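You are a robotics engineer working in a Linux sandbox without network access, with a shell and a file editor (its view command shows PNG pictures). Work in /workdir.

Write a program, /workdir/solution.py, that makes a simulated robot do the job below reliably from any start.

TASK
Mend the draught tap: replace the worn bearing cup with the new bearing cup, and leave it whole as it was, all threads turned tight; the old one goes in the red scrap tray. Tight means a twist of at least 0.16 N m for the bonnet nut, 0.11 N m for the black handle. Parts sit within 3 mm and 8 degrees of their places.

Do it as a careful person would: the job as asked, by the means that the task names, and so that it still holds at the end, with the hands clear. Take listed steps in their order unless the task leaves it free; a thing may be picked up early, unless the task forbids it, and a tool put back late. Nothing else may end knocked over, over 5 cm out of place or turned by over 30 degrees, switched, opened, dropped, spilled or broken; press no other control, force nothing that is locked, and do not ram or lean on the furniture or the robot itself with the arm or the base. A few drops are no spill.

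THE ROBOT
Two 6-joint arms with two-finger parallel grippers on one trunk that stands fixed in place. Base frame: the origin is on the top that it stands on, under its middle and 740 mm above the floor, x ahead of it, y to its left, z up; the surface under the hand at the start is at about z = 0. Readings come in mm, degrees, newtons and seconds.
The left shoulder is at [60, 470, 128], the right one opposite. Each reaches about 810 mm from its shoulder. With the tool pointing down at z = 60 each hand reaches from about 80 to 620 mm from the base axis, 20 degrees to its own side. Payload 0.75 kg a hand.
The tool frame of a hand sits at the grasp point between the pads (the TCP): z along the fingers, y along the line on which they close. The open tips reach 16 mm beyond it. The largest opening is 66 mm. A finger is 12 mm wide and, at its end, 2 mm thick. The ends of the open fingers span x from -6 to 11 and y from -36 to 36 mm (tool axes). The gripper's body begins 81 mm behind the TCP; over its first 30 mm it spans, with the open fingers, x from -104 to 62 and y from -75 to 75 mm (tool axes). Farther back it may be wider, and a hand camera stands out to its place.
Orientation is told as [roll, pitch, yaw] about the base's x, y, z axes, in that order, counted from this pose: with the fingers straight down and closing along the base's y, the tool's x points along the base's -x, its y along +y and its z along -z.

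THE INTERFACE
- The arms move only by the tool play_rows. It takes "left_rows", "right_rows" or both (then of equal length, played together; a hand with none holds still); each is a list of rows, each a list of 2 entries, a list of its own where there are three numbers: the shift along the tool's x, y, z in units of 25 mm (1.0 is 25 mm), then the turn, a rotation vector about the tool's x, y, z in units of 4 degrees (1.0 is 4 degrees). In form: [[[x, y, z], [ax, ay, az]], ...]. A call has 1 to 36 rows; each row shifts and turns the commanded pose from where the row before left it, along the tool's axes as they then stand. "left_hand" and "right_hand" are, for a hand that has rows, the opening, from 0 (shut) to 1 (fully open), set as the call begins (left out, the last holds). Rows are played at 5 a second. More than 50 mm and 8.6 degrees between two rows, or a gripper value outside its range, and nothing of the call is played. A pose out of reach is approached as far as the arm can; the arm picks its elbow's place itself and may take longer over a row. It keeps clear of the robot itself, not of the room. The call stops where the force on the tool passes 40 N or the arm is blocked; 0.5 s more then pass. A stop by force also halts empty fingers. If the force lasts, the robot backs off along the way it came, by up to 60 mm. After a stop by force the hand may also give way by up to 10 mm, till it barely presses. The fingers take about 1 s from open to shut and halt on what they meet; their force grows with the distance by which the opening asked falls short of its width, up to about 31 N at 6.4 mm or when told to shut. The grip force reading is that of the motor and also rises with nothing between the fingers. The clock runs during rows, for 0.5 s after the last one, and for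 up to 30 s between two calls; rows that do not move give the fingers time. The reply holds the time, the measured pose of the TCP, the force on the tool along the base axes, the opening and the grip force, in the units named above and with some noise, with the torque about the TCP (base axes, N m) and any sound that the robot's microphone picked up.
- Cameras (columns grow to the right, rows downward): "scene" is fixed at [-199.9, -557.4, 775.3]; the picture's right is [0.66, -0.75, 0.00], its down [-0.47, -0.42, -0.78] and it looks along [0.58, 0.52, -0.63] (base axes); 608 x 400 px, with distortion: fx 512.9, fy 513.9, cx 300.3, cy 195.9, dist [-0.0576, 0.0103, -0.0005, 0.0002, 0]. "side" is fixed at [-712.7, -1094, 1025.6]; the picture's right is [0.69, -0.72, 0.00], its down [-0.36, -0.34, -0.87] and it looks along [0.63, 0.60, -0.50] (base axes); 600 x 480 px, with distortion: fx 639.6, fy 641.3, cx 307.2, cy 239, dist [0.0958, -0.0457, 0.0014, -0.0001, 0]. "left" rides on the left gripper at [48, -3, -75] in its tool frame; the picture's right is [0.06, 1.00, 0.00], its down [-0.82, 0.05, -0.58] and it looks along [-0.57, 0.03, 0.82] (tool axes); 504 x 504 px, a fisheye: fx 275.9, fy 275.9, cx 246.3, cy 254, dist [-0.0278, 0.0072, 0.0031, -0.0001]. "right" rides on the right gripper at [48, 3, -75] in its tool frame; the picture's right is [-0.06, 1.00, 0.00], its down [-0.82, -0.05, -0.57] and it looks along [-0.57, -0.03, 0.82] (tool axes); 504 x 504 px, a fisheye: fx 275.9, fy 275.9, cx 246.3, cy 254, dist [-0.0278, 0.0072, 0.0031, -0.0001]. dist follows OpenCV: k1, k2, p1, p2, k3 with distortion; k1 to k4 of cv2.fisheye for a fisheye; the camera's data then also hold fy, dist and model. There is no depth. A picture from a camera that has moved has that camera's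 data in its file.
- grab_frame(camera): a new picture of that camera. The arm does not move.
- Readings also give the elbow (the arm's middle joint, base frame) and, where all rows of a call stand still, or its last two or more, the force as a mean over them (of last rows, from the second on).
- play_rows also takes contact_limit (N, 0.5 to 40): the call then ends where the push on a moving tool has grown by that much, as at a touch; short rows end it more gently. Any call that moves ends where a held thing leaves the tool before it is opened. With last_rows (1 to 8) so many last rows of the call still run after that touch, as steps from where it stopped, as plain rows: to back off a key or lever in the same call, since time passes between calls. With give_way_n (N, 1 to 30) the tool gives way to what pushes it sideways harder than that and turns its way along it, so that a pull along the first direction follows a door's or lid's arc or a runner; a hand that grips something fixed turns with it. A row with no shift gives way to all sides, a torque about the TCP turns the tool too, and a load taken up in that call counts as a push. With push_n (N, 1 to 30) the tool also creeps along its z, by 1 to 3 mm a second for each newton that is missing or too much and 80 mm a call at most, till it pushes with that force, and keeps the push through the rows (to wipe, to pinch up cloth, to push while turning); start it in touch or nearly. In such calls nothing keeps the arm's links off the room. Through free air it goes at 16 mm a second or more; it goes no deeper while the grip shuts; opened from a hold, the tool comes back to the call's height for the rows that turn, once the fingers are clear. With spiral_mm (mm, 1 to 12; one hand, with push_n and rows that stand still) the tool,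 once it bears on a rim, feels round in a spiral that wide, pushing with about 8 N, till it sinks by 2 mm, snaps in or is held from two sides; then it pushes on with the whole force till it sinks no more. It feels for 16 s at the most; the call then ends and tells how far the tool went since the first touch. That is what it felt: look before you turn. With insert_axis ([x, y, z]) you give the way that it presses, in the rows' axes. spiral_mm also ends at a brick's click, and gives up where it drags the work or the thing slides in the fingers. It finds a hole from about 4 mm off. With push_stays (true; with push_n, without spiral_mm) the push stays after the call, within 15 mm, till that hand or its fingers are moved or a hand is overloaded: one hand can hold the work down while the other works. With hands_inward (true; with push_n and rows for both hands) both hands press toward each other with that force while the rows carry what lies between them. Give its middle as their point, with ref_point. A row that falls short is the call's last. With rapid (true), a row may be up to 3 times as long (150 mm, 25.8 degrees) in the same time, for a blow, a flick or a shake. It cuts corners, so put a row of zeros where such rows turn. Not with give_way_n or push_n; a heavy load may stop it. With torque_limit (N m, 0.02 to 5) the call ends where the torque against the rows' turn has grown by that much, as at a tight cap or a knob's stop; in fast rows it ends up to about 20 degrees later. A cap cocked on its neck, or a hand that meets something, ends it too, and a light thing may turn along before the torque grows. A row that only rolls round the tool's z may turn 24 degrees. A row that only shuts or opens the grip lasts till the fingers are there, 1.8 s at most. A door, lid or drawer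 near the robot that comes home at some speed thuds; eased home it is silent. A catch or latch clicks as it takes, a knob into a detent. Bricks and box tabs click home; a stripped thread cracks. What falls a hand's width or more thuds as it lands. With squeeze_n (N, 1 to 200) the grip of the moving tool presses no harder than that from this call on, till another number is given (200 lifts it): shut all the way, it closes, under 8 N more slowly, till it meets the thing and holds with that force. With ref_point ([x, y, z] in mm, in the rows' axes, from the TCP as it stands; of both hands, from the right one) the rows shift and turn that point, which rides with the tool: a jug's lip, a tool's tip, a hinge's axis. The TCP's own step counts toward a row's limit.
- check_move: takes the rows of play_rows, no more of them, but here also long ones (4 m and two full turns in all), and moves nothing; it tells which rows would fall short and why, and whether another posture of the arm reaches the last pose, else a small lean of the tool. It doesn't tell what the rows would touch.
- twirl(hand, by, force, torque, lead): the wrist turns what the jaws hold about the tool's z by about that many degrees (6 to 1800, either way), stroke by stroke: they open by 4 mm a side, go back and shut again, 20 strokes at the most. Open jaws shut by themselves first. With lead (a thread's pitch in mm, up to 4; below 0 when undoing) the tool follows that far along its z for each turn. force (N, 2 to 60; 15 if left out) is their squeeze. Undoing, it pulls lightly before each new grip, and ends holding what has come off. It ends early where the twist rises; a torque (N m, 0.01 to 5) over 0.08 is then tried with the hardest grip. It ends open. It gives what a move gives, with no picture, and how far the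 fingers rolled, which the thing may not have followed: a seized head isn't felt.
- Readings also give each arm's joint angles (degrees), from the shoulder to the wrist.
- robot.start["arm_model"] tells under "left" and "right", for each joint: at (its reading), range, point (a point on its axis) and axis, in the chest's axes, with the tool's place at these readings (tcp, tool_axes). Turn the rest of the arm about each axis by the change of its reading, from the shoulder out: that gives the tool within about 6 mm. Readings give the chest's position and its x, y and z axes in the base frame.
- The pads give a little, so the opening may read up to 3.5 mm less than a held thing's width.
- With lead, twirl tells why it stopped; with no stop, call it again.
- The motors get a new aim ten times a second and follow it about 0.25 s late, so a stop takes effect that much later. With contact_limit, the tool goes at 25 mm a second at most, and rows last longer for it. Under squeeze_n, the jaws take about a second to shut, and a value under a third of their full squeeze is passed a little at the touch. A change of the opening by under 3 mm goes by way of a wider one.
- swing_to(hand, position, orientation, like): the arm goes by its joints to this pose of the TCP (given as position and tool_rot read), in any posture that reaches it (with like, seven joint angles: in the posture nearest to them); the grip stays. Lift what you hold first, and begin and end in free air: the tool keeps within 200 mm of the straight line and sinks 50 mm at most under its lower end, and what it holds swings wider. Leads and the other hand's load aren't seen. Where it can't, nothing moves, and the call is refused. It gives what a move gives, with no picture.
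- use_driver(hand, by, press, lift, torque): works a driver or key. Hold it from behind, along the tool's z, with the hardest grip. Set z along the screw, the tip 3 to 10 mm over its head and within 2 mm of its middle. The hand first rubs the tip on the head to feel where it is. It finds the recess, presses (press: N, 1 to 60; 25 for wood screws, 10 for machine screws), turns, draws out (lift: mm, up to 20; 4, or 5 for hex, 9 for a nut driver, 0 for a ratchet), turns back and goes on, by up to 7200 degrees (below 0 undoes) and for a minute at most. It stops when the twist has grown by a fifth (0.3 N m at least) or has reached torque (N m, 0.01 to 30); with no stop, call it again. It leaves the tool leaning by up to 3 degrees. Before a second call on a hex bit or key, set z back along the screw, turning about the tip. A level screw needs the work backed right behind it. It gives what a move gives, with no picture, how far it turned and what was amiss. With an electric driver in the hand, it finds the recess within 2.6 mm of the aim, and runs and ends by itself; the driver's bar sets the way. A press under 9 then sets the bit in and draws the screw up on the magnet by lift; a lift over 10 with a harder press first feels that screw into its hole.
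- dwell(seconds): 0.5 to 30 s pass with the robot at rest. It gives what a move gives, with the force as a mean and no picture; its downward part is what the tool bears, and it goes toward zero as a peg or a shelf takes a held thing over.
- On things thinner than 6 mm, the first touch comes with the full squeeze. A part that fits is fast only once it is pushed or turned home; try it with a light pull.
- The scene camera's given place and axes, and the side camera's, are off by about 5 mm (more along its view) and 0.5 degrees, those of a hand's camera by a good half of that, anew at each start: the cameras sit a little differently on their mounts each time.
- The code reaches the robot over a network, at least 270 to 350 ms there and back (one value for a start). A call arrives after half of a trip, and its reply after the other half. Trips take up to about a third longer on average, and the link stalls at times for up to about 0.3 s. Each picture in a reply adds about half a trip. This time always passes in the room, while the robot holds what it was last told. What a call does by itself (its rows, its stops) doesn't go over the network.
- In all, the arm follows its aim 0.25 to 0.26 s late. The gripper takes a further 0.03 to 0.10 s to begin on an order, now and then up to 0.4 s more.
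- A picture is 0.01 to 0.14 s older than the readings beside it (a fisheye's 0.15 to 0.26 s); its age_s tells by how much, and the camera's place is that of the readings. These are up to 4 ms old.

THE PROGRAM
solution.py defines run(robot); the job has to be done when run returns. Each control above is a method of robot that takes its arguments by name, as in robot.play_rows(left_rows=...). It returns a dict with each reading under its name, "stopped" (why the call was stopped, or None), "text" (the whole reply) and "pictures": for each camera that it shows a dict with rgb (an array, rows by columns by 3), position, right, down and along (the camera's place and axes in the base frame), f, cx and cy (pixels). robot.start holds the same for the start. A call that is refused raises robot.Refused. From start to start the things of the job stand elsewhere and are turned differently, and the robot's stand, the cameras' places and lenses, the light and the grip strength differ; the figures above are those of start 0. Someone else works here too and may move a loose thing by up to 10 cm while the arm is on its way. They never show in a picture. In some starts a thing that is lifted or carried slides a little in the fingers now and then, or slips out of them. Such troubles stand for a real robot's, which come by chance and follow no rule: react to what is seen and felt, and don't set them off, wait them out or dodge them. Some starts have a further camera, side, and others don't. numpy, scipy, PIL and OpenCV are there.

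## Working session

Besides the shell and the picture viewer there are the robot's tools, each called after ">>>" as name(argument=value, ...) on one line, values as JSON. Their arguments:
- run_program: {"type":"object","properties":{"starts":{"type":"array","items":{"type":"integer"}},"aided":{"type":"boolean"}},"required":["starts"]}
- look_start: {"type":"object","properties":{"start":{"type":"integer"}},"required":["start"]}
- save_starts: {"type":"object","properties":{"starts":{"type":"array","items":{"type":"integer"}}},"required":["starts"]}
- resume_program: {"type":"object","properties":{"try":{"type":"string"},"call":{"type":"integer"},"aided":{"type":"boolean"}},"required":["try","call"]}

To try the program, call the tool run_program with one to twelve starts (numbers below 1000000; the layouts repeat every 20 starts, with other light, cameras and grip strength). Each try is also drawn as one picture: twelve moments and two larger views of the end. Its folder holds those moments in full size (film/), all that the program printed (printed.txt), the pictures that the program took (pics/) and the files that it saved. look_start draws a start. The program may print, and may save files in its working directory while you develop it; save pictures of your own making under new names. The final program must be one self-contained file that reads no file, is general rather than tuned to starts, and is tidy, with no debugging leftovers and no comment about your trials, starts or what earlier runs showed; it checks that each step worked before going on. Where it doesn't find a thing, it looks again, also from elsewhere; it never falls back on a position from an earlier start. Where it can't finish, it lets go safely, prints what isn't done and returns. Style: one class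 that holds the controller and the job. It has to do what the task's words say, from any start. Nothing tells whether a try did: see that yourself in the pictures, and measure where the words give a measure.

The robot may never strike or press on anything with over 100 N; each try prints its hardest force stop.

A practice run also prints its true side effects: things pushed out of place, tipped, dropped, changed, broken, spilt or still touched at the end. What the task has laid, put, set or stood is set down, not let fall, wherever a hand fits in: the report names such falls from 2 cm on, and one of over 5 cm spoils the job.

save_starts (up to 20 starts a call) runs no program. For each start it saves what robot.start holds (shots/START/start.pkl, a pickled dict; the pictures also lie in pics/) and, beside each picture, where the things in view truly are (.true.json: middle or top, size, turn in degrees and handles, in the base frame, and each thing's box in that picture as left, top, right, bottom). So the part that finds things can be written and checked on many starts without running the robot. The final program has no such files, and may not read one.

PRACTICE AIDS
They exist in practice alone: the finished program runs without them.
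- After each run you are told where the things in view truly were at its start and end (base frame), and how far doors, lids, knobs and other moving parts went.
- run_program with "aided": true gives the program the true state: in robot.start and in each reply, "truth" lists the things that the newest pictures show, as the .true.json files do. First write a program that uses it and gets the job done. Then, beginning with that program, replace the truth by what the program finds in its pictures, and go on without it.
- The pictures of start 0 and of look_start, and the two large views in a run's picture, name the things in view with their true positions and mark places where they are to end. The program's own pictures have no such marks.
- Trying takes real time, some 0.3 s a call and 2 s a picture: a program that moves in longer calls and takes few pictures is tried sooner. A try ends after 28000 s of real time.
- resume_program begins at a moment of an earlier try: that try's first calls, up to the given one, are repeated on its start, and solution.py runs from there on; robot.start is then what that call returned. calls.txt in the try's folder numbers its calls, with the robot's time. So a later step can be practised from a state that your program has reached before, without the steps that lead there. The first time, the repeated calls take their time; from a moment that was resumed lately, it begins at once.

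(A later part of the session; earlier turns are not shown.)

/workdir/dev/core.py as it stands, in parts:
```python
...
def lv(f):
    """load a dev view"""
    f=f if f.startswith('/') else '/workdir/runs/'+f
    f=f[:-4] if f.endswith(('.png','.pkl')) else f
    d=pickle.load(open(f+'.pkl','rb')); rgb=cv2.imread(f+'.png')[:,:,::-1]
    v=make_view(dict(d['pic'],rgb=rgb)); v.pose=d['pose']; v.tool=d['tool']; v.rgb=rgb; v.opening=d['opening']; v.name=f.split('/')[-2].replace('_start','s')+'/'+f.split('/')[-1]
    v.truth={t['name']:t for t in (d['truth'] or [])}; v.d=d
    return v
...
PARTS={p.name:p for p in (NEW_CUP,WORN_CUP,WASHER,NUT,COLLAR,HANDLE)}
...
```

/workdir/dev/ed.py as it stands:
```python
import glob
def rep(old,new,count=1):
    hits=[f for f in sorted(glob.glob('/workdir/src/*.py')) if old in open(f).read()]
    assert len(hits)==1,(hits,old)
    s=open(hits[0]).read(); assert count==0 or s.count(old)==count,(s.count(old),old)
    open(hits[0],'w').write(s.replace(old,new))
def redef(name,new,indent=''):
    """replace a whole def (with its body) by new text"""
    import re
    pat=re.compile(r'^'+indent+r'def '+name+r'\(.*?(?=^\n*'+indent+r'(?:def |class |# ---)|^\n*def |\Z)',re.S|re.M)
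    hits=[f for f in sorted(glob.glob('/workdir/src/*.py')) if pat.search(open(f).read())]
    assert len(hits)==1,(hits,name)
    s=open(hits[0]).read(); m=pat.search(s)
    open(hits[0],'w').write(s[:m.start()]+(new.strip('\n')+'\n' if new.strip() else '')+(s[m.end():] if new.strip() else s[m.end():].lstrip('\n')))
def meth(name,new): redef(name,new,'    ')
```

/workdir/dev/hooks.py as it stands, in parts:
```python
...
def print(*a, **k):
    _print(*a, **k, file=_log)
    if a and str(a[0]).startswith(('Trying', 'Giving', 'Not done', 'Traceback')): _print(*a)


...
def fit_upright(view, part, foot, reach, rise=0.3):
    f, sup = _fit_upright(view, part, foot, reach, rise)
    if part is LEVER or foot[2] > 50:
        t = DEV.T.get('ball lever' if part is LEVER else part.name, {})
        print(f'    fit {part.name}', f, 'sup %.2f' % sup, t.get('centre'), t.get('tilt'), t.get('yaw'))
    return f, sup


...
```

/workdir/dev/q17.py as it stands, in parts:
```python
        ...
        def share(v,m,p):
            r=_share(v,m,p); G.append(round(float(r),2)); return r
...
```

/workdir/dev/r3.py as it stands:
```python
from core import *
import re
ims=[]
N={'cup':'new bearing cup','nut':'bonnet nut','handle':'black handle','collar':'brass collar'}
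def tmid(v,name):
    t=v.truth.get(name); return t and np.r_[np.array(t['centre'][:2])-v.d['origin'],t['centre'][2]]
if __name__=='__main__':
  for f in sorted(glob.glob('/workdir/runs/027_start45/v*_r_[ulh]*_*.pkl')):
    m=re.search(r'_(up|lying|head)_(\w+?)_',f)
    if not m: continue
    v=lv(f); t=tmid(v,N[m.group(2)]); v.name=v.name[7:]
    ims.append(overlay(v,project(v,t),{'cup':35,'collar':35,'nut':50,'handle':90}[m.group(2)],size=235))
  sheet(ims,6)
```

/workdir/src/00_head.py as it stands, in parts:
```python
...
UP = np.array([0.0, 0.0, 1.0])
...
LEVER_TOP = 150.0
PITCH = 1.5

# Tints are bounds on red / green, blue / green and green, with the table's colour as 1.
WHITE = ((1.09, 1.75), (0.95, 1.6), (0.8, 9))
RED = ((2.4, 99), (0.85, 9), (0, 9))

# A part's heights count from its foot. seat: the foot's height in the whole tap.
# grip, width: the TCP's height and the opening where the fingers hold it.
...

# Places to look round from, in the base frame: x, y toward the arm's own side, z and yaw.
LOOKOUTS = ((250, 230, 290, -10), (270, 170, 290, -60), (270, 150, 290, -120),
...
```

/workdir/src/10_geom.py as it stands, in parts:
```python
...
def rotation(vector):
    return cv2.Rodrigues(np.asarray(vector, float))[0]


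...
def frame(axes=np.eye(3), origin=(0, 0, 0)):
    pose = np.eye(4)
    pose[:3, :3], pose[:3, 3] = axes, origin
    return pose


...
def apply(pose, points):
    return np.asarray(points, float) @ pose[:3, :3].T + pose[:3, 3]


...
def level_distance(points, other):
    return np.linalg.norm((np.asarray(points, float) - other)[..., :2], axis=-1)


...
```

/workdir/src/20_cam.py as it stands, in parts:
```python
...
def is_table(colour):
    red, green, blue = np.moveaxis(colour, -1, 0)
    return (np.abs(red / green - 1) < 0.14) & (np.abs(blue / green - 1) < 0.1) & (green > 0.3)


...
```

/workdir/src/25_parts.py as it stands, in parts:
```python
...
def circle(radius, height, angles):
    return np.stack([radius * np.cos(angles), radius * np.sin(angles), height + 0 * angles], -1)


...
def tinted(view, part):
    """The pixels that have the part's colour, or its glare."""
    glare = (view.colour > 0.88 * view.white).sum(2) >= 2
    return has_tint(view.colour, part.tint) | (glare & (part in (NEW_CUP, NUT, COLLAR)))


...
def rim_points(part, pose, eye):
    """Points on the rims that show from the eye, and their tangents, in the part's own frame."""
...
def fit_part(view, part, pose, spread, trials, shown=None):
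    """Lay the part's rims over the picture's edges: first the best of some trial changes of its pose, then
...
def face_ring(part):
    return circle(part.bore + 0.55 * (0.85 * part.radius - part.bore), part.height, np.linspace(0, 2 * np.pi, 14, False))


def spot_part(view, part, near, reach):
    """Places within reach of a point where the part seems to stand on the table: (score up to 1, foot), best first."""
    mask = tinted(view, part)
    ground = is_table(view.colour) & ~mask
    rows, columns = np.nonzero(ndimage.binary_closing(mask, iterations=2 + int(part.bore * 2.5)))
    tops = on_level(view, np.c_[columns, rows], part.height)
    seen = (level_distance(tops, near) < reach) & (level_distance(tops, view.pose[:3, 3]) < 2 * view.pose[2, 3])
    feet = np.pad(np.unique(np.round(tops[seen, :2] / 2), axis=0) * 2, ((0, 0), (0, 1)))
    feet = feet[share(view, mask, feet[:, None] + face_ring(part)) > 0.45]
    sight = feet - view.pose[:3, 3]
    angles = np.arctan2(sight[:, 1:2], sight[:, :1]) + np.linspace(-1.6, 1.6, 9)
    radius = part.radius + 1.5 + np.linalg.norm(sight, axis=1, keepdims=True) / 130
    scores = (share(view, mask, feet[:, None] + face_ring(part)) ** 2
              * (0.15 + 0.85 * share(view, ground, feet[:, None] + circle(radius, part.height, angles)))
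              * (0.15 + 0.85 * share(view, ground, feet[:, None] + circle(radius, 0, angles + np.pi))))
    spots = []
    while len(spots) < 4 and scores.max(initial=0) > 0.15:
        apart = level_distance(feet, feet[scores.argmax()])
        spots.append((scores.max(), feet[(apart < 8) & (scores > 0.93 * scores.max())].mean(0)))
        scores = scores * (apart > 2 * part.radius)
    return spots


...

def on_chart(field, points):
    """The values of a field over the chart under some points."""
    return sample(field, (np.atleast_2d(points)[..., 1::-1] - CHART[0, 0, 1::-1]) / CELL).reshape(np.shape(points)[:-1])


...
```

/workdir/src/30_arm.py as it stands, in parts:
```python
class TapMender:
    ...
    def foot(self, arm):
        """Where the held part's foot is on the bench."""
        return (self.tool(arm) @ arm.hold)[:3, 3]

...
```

View /workdir/dev/a.png

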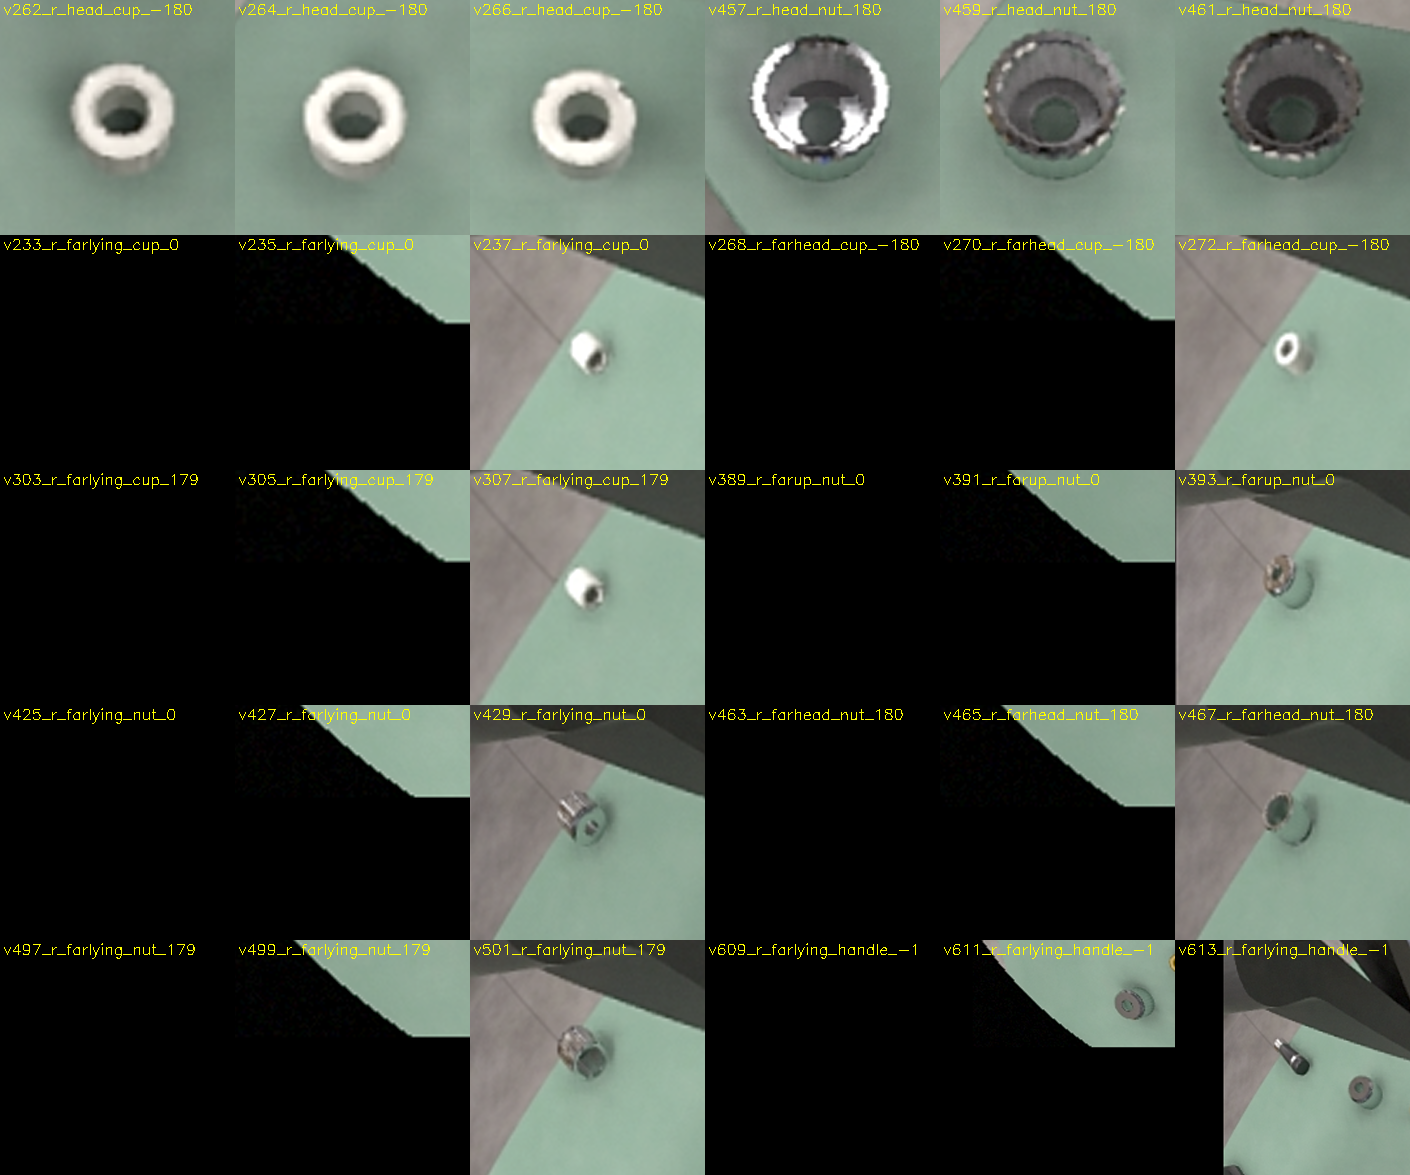

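```bash
cd /workdir/dev; cp -r ../src src_026; python3 - <<'E'
from ed import *
s=open('../src/00_head.py').read()
a=s.index("# A part's heights count"); b=s.index("# Places to look round from")
s=s[:a]+'''# A part's heights count from its foot. face: the radius on its top at which its tint shows.
# seat: the foot's height in the whole tap. grip, width: the TCP's height and the opening where the fingers hold it.
# rims: radius, height, bearing from the camera and half width of the arcs that show as edges; width 0 is both flanks.
# thread: degrees that it surely turns freely, N m to tighten it by, and the height at which its bore begins.
Thread = namedtuple("Thread", "run twist mouth")
Part = namedtuple("Part", "name radius height face seat grip width rims tint shiny thread", defaults=[False, None])
CUP_RIMS = ((9, 16.2, 180, 85), (5.3, 17, 0, 70), (8.9, 0.3, 0, 80))
NEW_CUP = Part("new bearing cup", 9, 17, 6.6, 95, 26.5, 17, CUP_RIMS, WHITE, True)
WORN_CUP = Part("worn bearing cup", 9, 17, 6.6, 95, 26.5, 17, CUP_RIMS, ((1.5, 2.7), (0.35, 0.95), (0.1, 9)))
WASHER = Part("friction washer", 11, 7, 7.8, 112, 17, 21, ((10.8, 6.3, 180, 85), (5.85, 7, 0, 70), (10.7, 0, 0, 80)), RED)
NUT = Part("bonnet nut", 17, 30, 10.9, 93, 24, 33, ((14.6, 29.7, 0, 180), (6.5, 29.8, 0, 180)),
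           ((1.1, 1.7), (1.05, 2), (0.08, 9)), True, Thread(960, 0.23, 26))
COLLAR = Part("brass collar", 10, 12, 7.2, 124, 18.5, 19.3, ((9.6, 10.9, 180, 85), (5.25, 11, 0, 70), (10.1, 0.8, 0, 80)),
              ((1.1, 2.7), (0, 0.85), (0.1, 9)), True)
HANDLE = Part("black handle", 13, 75, 6.1, 137, 50, 21.5,
              ((10.8, 75, 180, 75), (12.4, 62.3, 0, 60), (12.1, 56.9, 0, 60), (9.8, 15.4, 0, 70))
              + tuple((8.1 + 0.07 * z, z, 90, 0) for z in range(22, 44, 4)),
              ((1.1, 2), (1.0, 2), (0, 1)), False, Thread(1260, 0.16, 0))
LEVER = Part("lever", 4.75, LEVER_TOP, 0, 0, 0, 9.5,
             ((3.7, 150, 0, 180),) + tuple((4.75, z, 90, 0) for z in range(138, 148)), None)
UPTURNED_NUT = NUT._replace(rims=((16.6, 30.6, 0, 180), (13.8, 30.6, 0, 180), (6.5, 3, 180, 90)))

'''+s[b:]
open('../src/00_head.py','w').write(s)
rep("(glare & (part in (NEW_CUP, NUT, COLLAR)))","(glare & part.shiny)")
rep("circle(part.bore + 0.55 * (0.85 * part.radius - part.bore), part.height,","circle(part.face, part.height,")
rep("iterations=2 + int(part.bore * 2.5)","iterations=2 + int(2 * part.face)")
rep('''def on_chart(field''','''def lump(part):
    """A stand-in with which spot_part finds a part that lies on its side."""
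    return part._replace(radius=np.hypot(part.radius, part.height / 2), height=1.6 * part.radius,
                         face=min(part.radius, part.height / 2) / 2)


def fit_lying(view, part, near, yaws):
    """The pose of a part that lies on its side near a point, with its axis near one of some yaws, and the fit's support."""
    if part is HANDLE:
        rims = ([(radius, height, 0, min(half, 60)) for radius, height, _, half in part.rims] + [(9.8, 0, 0, 60)]
                + [(9.8, z, 90, 0) for z in (3, 7, 11)] + [(8.1 + 0.07 * z, z, 90, 0) for z in range(46, 68, 4)])
    else:
        rims = [(part.radius - 0.3, 0, 0, 75), (part.radius - 0.3, part.height - 3 * (part is NUT), 0, 75)]
        rims += [(part.radius, z, 90, 0) for z in np.linspace(0.15, 0.85, 7) * part.height]
    shifts = np.pad(np.mgrid[-6:7, -6:7].reshape(2, -1).T, ((0, 0), (3, 1)))
    ground, fits = is_table(view.colour), []
    for yaw in yaws:
        pose = (frame(rotation(UP * np.radians(yaw)) @ rotation([0, np.pi / 2, 0]), near * [1, 1, 0] + UP * part.width / 2)
                @ frame(origin=-UP * part.height / 2))
        pose, support = fit_part(view, part._replace(rims=rims), pose, np.r_[0.002, 0.002, 0.1, 8, 8, 0.3], shifts)
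        points = rim_points(part._replace(rims=rims), pose, view.pose[:3, 3])[0]
        inner = points * [0.7, 0.7, 0.8] + UP * 0.1 * part.height
        fits.append((support * share(view, ~ground, apply(pose, inner)), pose))
    return max(fits, key=lambda fit: fit[0])[::-1]


def on_chart(field''')
E
cat > r5.py <<'E'
from r3 import *
import time
ims=[]
for f in sorted(glob.glob('/workdir/runs/027_start45/v*_r_[ulh]*_*.pkl')):
    m=re.search(r'_(up|lying|head)_(\w+?)_(.*).pkl',f)
    if not m: continue
    v=lv(f); part=PARTS[N[m.group(2)]]; t=v.d['places'][part.name]; v.name=v.name[7:]
    t0=time.time()
    sp=spot_part(v,lump(part),t,140); su=spot_part(v,part,t,140)
    g=sp[0][1] if sp else t
    P,sl=fit_lying(v,part,g,range(0,360,10))
    fu,sup=fit_upright(v,part,su[0][1] if su else t,6)
    sh=fit_upright(v,UPTURNED_NUT,su[0][1] if su else t,6)[1] if part is NUT else 0
    print(v.name,'lump',[(round(float(s),2),(p-t)[:2]) for s,p in sp[:2]],'up',[(round(float(s),2),(p-t)[:2]) for s,p in su[:1]],'| up %.2f head %.2f lying %.2f'%(sup,sh,sl),(apply(P,UP*part.height/2)-t)[:2],round(np.degrees(np.arctan2(P[1,2],P[0,2]))),'%.1fs'%(time.time()-t0))
E
python3 r5.py | sed 's/array//g; s/  */ /g'
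```

```text
v192_r_up_cup_0 lump [(0.55, ([ -3.06, -60.55])), (0.47, ([-1.06, -4.05]))] up [(1.0, ([-1.06, -0.05]))] | up 0.90 head 0.00 lying 0.01 [ -7.78 -65.56] -170 3.0s
v194_r_up_cup_0 lump [(0.51, ([-3.06, 5.95])), (0.24, ([ -33.06, -112.71]))] up [(1.0, ([-0.06, 0.95]))] | up 0.75 head 0.00 lying 0.54 [-1.88 2.51] 38 3.2s
v196_r_up_cup_0 lump [(0.41, ([-3.56, 2.95])), (0.27, ([-31.06, 86.95]))] up [(1.0, ([-0.06, 1.95]))] | up 0.81 head 0.00 lying 0.59 [0.04 1.44] 5 2.6s
v227_r_lying_cup_0 lump [(1.0, ([-0.33, -1.4 ])), (0.58, ([ -3. , -59.5]))] up [(0.91, ([-1., -2.]))] | up 0.34 head 0.00 lying 0.86 [-0.78 -0.4 ] 0 2.8s
v229_r_lying_cup_0 lump [(1.0, ([-0.6 , -0.87])), (0.27, ([-35., 83.]))] up [(0.85, ([ 0., -2.]))] | up 0.42 head 0.00 lying 0.89 [ 0.05 -0.48] 179 2.6s
v231_r_lying_cup_0 lump [(1.0, ([-1.8, -0.2])), (0.27, ([-35., 94.]))] up [(1.0, ([-1., -1.]))] | up 0.56 head 0.00 lying 0.98 [-0.17 0.05] 0 2.7s
v262_r_head_cup_-180 lump [(0.57, ([ -3., -61.])), (0.42, ([ 0.2, -2.6]))] up [(1.0, ([ 1., -1.]))] | up 0.86 head 0.00 lying 0.00 [ -9.02 -68.33] 7 2.7s
v264_r_head_cup_-180 lump [(0.51, ([-1., -5.])), (0.24, ([-35.83, 51.83]))] up [(1.0, ([ 2., -1.]))] | up 0.90 head 0.00 lying 0.55 [-0.09 0.29] -131 2.7s
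v266_r_head_cup_-180 lump [(0.42, ([ 1. , -4.2])), (0.27, ([-33., 91.]))] up [(1.0, ([1., 0.]))] | up 0.86 head 0.00 lying 0.68 [ 2.08 -0.17] -169 2.5s
v297_r_lying_cup_179 lump [(1.0, ([-0.69, -1.92])), (0.6, ([ -7., -65.]))] up [(0.93, ([-1., -2.]))] | up 0.33 head 0.00 lying 0.88 [-1.35 -0.85] 2 2.8s
v299_r_lying_cup_179 lump [(1.0, ([-2. , -0.71])), (0.27, ([ -37., -104.]))] up [(0.92, ([-1., -1.]))] | up 0.44 head 0.00 lying 0.96 [-1.08 -0.31] 179 3.0s
v301_r_lying_cup_179 lump [(1.0, ([-2.07, -0.73])), (0.27, ([-35., 94.]))] up [(1.0, ([-1., -1.]))] | up 0.47 head 0.00 lying 1.00 [-0.7 -0.71] 0 2.7s
v383_r_up_nut_0 lump [(1.0, ([-4.44, -0.16])), (0.96, ([ -7.99, -83.49]))] up [(0.83, ([-2.99, 1.84]))] | up 0.93 head 0.43 lying 0.44 [-2.46 3.32] 39 4.0s
v385_r_up_nut_0 lump [(0.81, ([-1.99, 2.51])), (0.31, ([-33.99, 93.84]))] up [(1.0, ([-1.32, 0.51]))] | up 0.66 head 0.54 lying 0.46 [-2.08 4.41] 40 4.4s
v387_r_up_nut_0 lump [(0.64, ([5.34, 5.84])), (0.27, ([-30.82, 91.34]))] up [(0.88, ([2.01, 2.51]))] | up 0.54 head 0.56 lying 0.41 [-0.12 3.8 ] -132 3.7s
v419_r_lying_nut_0 lump [(1.0, ([-1.29, 0.71])), (0.88, ([-10., -80.]))] up [(0.7, ([-14., -79.]))] | up 0.12 head 0.09 lying 0.79 [ 0.36 -0.68] -1 3.8s
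v421_r_lying_nut_0 lump [(1.0, ([2.71, 0. ])), (0.31, ([-34.67, 109.67]))] up [(0.99, ([-0.67, 0. ]))] | up 0.52 head 0.41 lying 0.55 [-0.38 2.29] -9 3.7s
v423_r_lying_nut_0 lump [(1.0, ([3.82, 1.45])), (0.27, ([-32.83, 102.83]))] up [(1.0, ([-1., 2.]))] | up 0.44 head 0.46 lying 0.60 [-0.26 -0.25] -1 4.3s
v457_r_head_nut_180 lump [(1.0, ([-2.8, 0.8])), (0.99, ([-10., -82.]))] up [(0.78, ([1., 0.]))] | up 0.44 head 0.81 lying 0.42 [-0.71 0.37] 89 3.9s
v459_r_head_nut_180 lump [(1.0, ([ 2.67, -4.67])), (0.31, ([-34., 86.]))] up [(1.0, ([ 1., -2.]))] | up 0.52 head 0.74 lying 0.46 [-3.62 1.67] 78 3.5s
v461_r_head_nut_180 lump [(0.94, ([6., 1.])), (0.27, ([-32., 101.]))] up [(0.91, ([1.33, 0.67]))] | up 0.53 head 0.56 lying 0.42 [-0.47 1.56] -152 3.6s
v491_r_lying_nut_179 lump [(1.0, ([-1.5 , -1.83])), (0.9, ([-15., -77.]))] up [(0.83, ([-1., -2.]))] | up 0.48 head 0.38 lying 0.82 [-1.38 -0.69] 179 2.4s
v493_r_lying_nut_179 lump [(1.0, ([-2. , 0.67])), (0.31, ([-41. , 124.33]))] up [(0.89, ([-1., -1.]))] | up 0.55 head 0.55 lying 0.53 [ 1.09 -0.68] -1 2.1s
v495_r_lying_nut_179 lump [(1.0, ([ 1.62, -0.5 ])), (0.27, ([-37., 124.]))] up [(1.0, ([-1., -1.]))] | up 0.48 head 0.50 lying 0.60 [-0.28 -1.03] 179 3.5s
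v603_r_lying_handle_-1 lump [(0.91, ([ 9.83, -0.17])), (0.3, ([-44., -63.]))] up [(0.79, ([ 10., -13.]))] | up 0.28 head 0.00 lying 0.39 [5.98 0.35] 0 4.1s
v605_r_lying_handle_-1 lump [(0.89, ([12., 0.])), (0.46, ([26., 83.]))] up [(1.0, ([118., 11.]))] | up 0.43 head 0.00 lying 0.21 [14.86 0.4 ] 177 4.3s
v607_r_lying_handle_-1 lump [(0.98, ([22., -1.])), (0.31, ([-36., 131.]))] up [(0.81, ([30., 5.]))] | up 0.54 head 0.00 lying 0.22 [15.31 0.37] -177 3.3s
v688_r_up_collar_0 lump [(1.0, ([1.5 , 4.41]))] up [(1.0, ([-0.16, 1.07]))] | up 1.00 head 0.00 lying 0.55 [-1.48 0.07] 82 2.1s
v690_r_up_collar_0 lump [(1.0, ([-3.5 , 4.41]))] up [(1.0, ([-0.83, 1.07]))] | up 0.79 head 0.00 lying 0.56 [-0.24 -0.59] 60 2.5s
v692_r_up_collar_0 lump [(0.88, ([-5.5 , 1.41]))] up [(1.0, ([-0.83, 1.74]))] | up 0.56 head 0.00 lying 0.48 [-0.68 1.61] 94 1.5s
```

```bash
cd /workdir/dev; python3 - <<'E'
from ed import *
redef('fit_lying','''def fit_lying(view, part, near, yaw):
    """The middle of a part that lies on its side near a point, with its top toward a yaw, and the fit's support."""
    if part is HANDLE:
        rims = [(radius, height, 0, 60) for radius, height, _, half in part.rims if half] + [(9.8, 0, 0, 60)]
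        rims += [(9.8 if z < 15 else 8.1 + 0.07 * z, z, 90, 0) for z in range(3, 68, 4)]
    else:
        rims = [(part.radius - 0.3, 0, 0, 75), (part.radius - 0.3, part.height - 3 * (part is NUT), 0, 75)]
        rims += [(part.radius, z, 90, 0) for z in np.linspace(0.15, 0.85, 7) * part.height]
    part, turn, reach = part._replace(rims=rims), rotation(UP * np.radians(yaw)), 4 + part.height // 4
    shifts = np.mgrid[-reach:reach + 1, -6:7, 0:1].reshape(3, -1).T @ turn.T
    pose = frame(turn @ rotation([0, np.pi / 2, 0]), near * [1, 1, 0] + turn @ [-part.height / 2, 0, part.width / 2 + 0.5])
    pose, support = fit_part(view, part, pose, np.r_[0.002, 0.002, 0.03, 2 * reach, 2 * reach, 0.3], np.pad(shifts, ((0, 0), (3, 0))))
    inner = rim_points(part, pose, view.pose[:3, 3])[0] * [0.7, 0.7, 0.8] + UP * 0.1 * part.height
    return apply(pose, UP * part.height / 2), support * share(view, ~is_table(view.colour), apply(pose, inner))


def how_it_lies(views, part, near):
    """The middle of a part on the table and the way from its foot to its top, from some close pictures, or None."""
    def agreed(fits, lift, axis):
        places, supports = map(np.array, zip(*fits))
        middle = np.median(places, 0)
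        return (supports * (level_distance(places, middle) < 3)).mean(), middle + lift * UP, axis
    ways = [agreed([fit_upright(view, shape, near * [1, 1, 0], 9) for view in views], part.height / 2, axis)
            for shape, axis in [(part, UP)] + [(UPTURNED_NUT, -UP)] * (part is NUT)]
    ways += [agreed([fit_lying(view, part, near, yaw) for view in views], 0, circle(1, 0, np.radians(yaw)))
             for yaw in range(0, 360 if part.thread else 180, 6)]
    support, middle, axis = max(ways, key=lambda way: way[0])
    ring = middle * [1, 1, 0] + face_ring(part if axis[2] else lump(part))
    shown = np.mean([share(view, tinted(view, part), ring) for view in views])
    DEBUG and print([round(float(w[0]), 2) for w in ways[:1 + (part is NUT)]], 'lying %.2f' % max(w[0] for w in ways[1 + (part is NUT):]), 'tint %.2f' % shown, end=' ')
    return (middle, axis) if support > 0.4 and shown > 0.4 else None
''')
rep('PITCH = 1.5\n','PITCH = 1.5\nDEBUG = True\n')
E
cat > r5.py <<'E'
from r3 import *
import time,sys
F=[f for f in sorted(glob.glob('/workdir/runs/027_start45/v*_r_[ulh]*_*.pkl')) if re.search(r'_(up|lying|head)_(\w+?)_(.*).pkl',f)]
for i in range(0,len(F),3):
    m=re.search(r'_(up|lying|head)_(\w+?)_(.*).pkl',F[i]); V=[lv(f) for f in F[i:i+3]]; v=V[0]
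    part=PARTS[N[m.group(2)]]; t=v.d['places'][part.name]
    t0=time.time(); print(v.name,end=' ')
    r=how_it_lies(V,part,t+([12,3,0] if part is HANDLE else [3,-3,0]))
    print(r and (r[0]-t, r[1]),'%.1fs'%(time.time()-t0))
E
python3 r5.py | sed 's/array//g; s/  */ /g'
```

```text
027s45/v192_r_up_cup_0 [0.85] lying 0.50 tint 1.00 (([-0.46, 1.14, 8.43]), ([0., 0., 1.])) 6.1s
027s45/v227_r_lying_cup_0 [0.42] lying 0.90 tint 1.00 (([ 0. , -0.49, 8.88]), ([0.99, 0.1 , 0. ])) 6.4s
027s45/v262_r_head_cup_-180 [0.89] lying 0.55 tint 1.00 (([ 1.49, -0.75, 8.46]), ([0., 0., 1.])) 5.8s
027s45/v297_r_lying_cup_179 [0.35] lying 0.92 tint 1.00 (([-1.08, -0.73, 8.88]), ([0.99, 0.1 , 0. ])) 5.2s
027s45/v383_r_up_nut_0 [0.75, 0.51] lying 0.43 tint 0.92 (([-1.21, 1.01, 15.3 ]), ([0., 0., 1.])) 17.4s
027s45/v419_r_lying_nut_0 [0.5, 0.29] lying 0.47 tint 0.95 (([-2.48, -2.13, 14.97]), ([0., 0., 1.])) 17.2s
027s45/v457_r_head_nut_180 [0.49, 0.69] lying 0.40 tint 0.94 (([-0.63, -0.02, 14.56]), ([-0., -0., -1.])) 19.4s
027s45/v491_r_lying_nut_179 [0.34, 0.32] lying 0.63 tint 1.00 (([-1.45, -0.74, 17.12]), ([-1., 0., 0.])) 18.3s
027s45/v603_r_lying_handle_-1 [0.11] lying 0.81 tint 0.98 (([-0.38, 0.04, 11.59]), ([1., 0., 0.])) 31.7s
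027s45/v688_r_up_collar_0 [0.77] lying 0.50 tint 1.00 (([-0.78, 1.12, 6.06]), ([0., 0., 1.])) 5.8s
```

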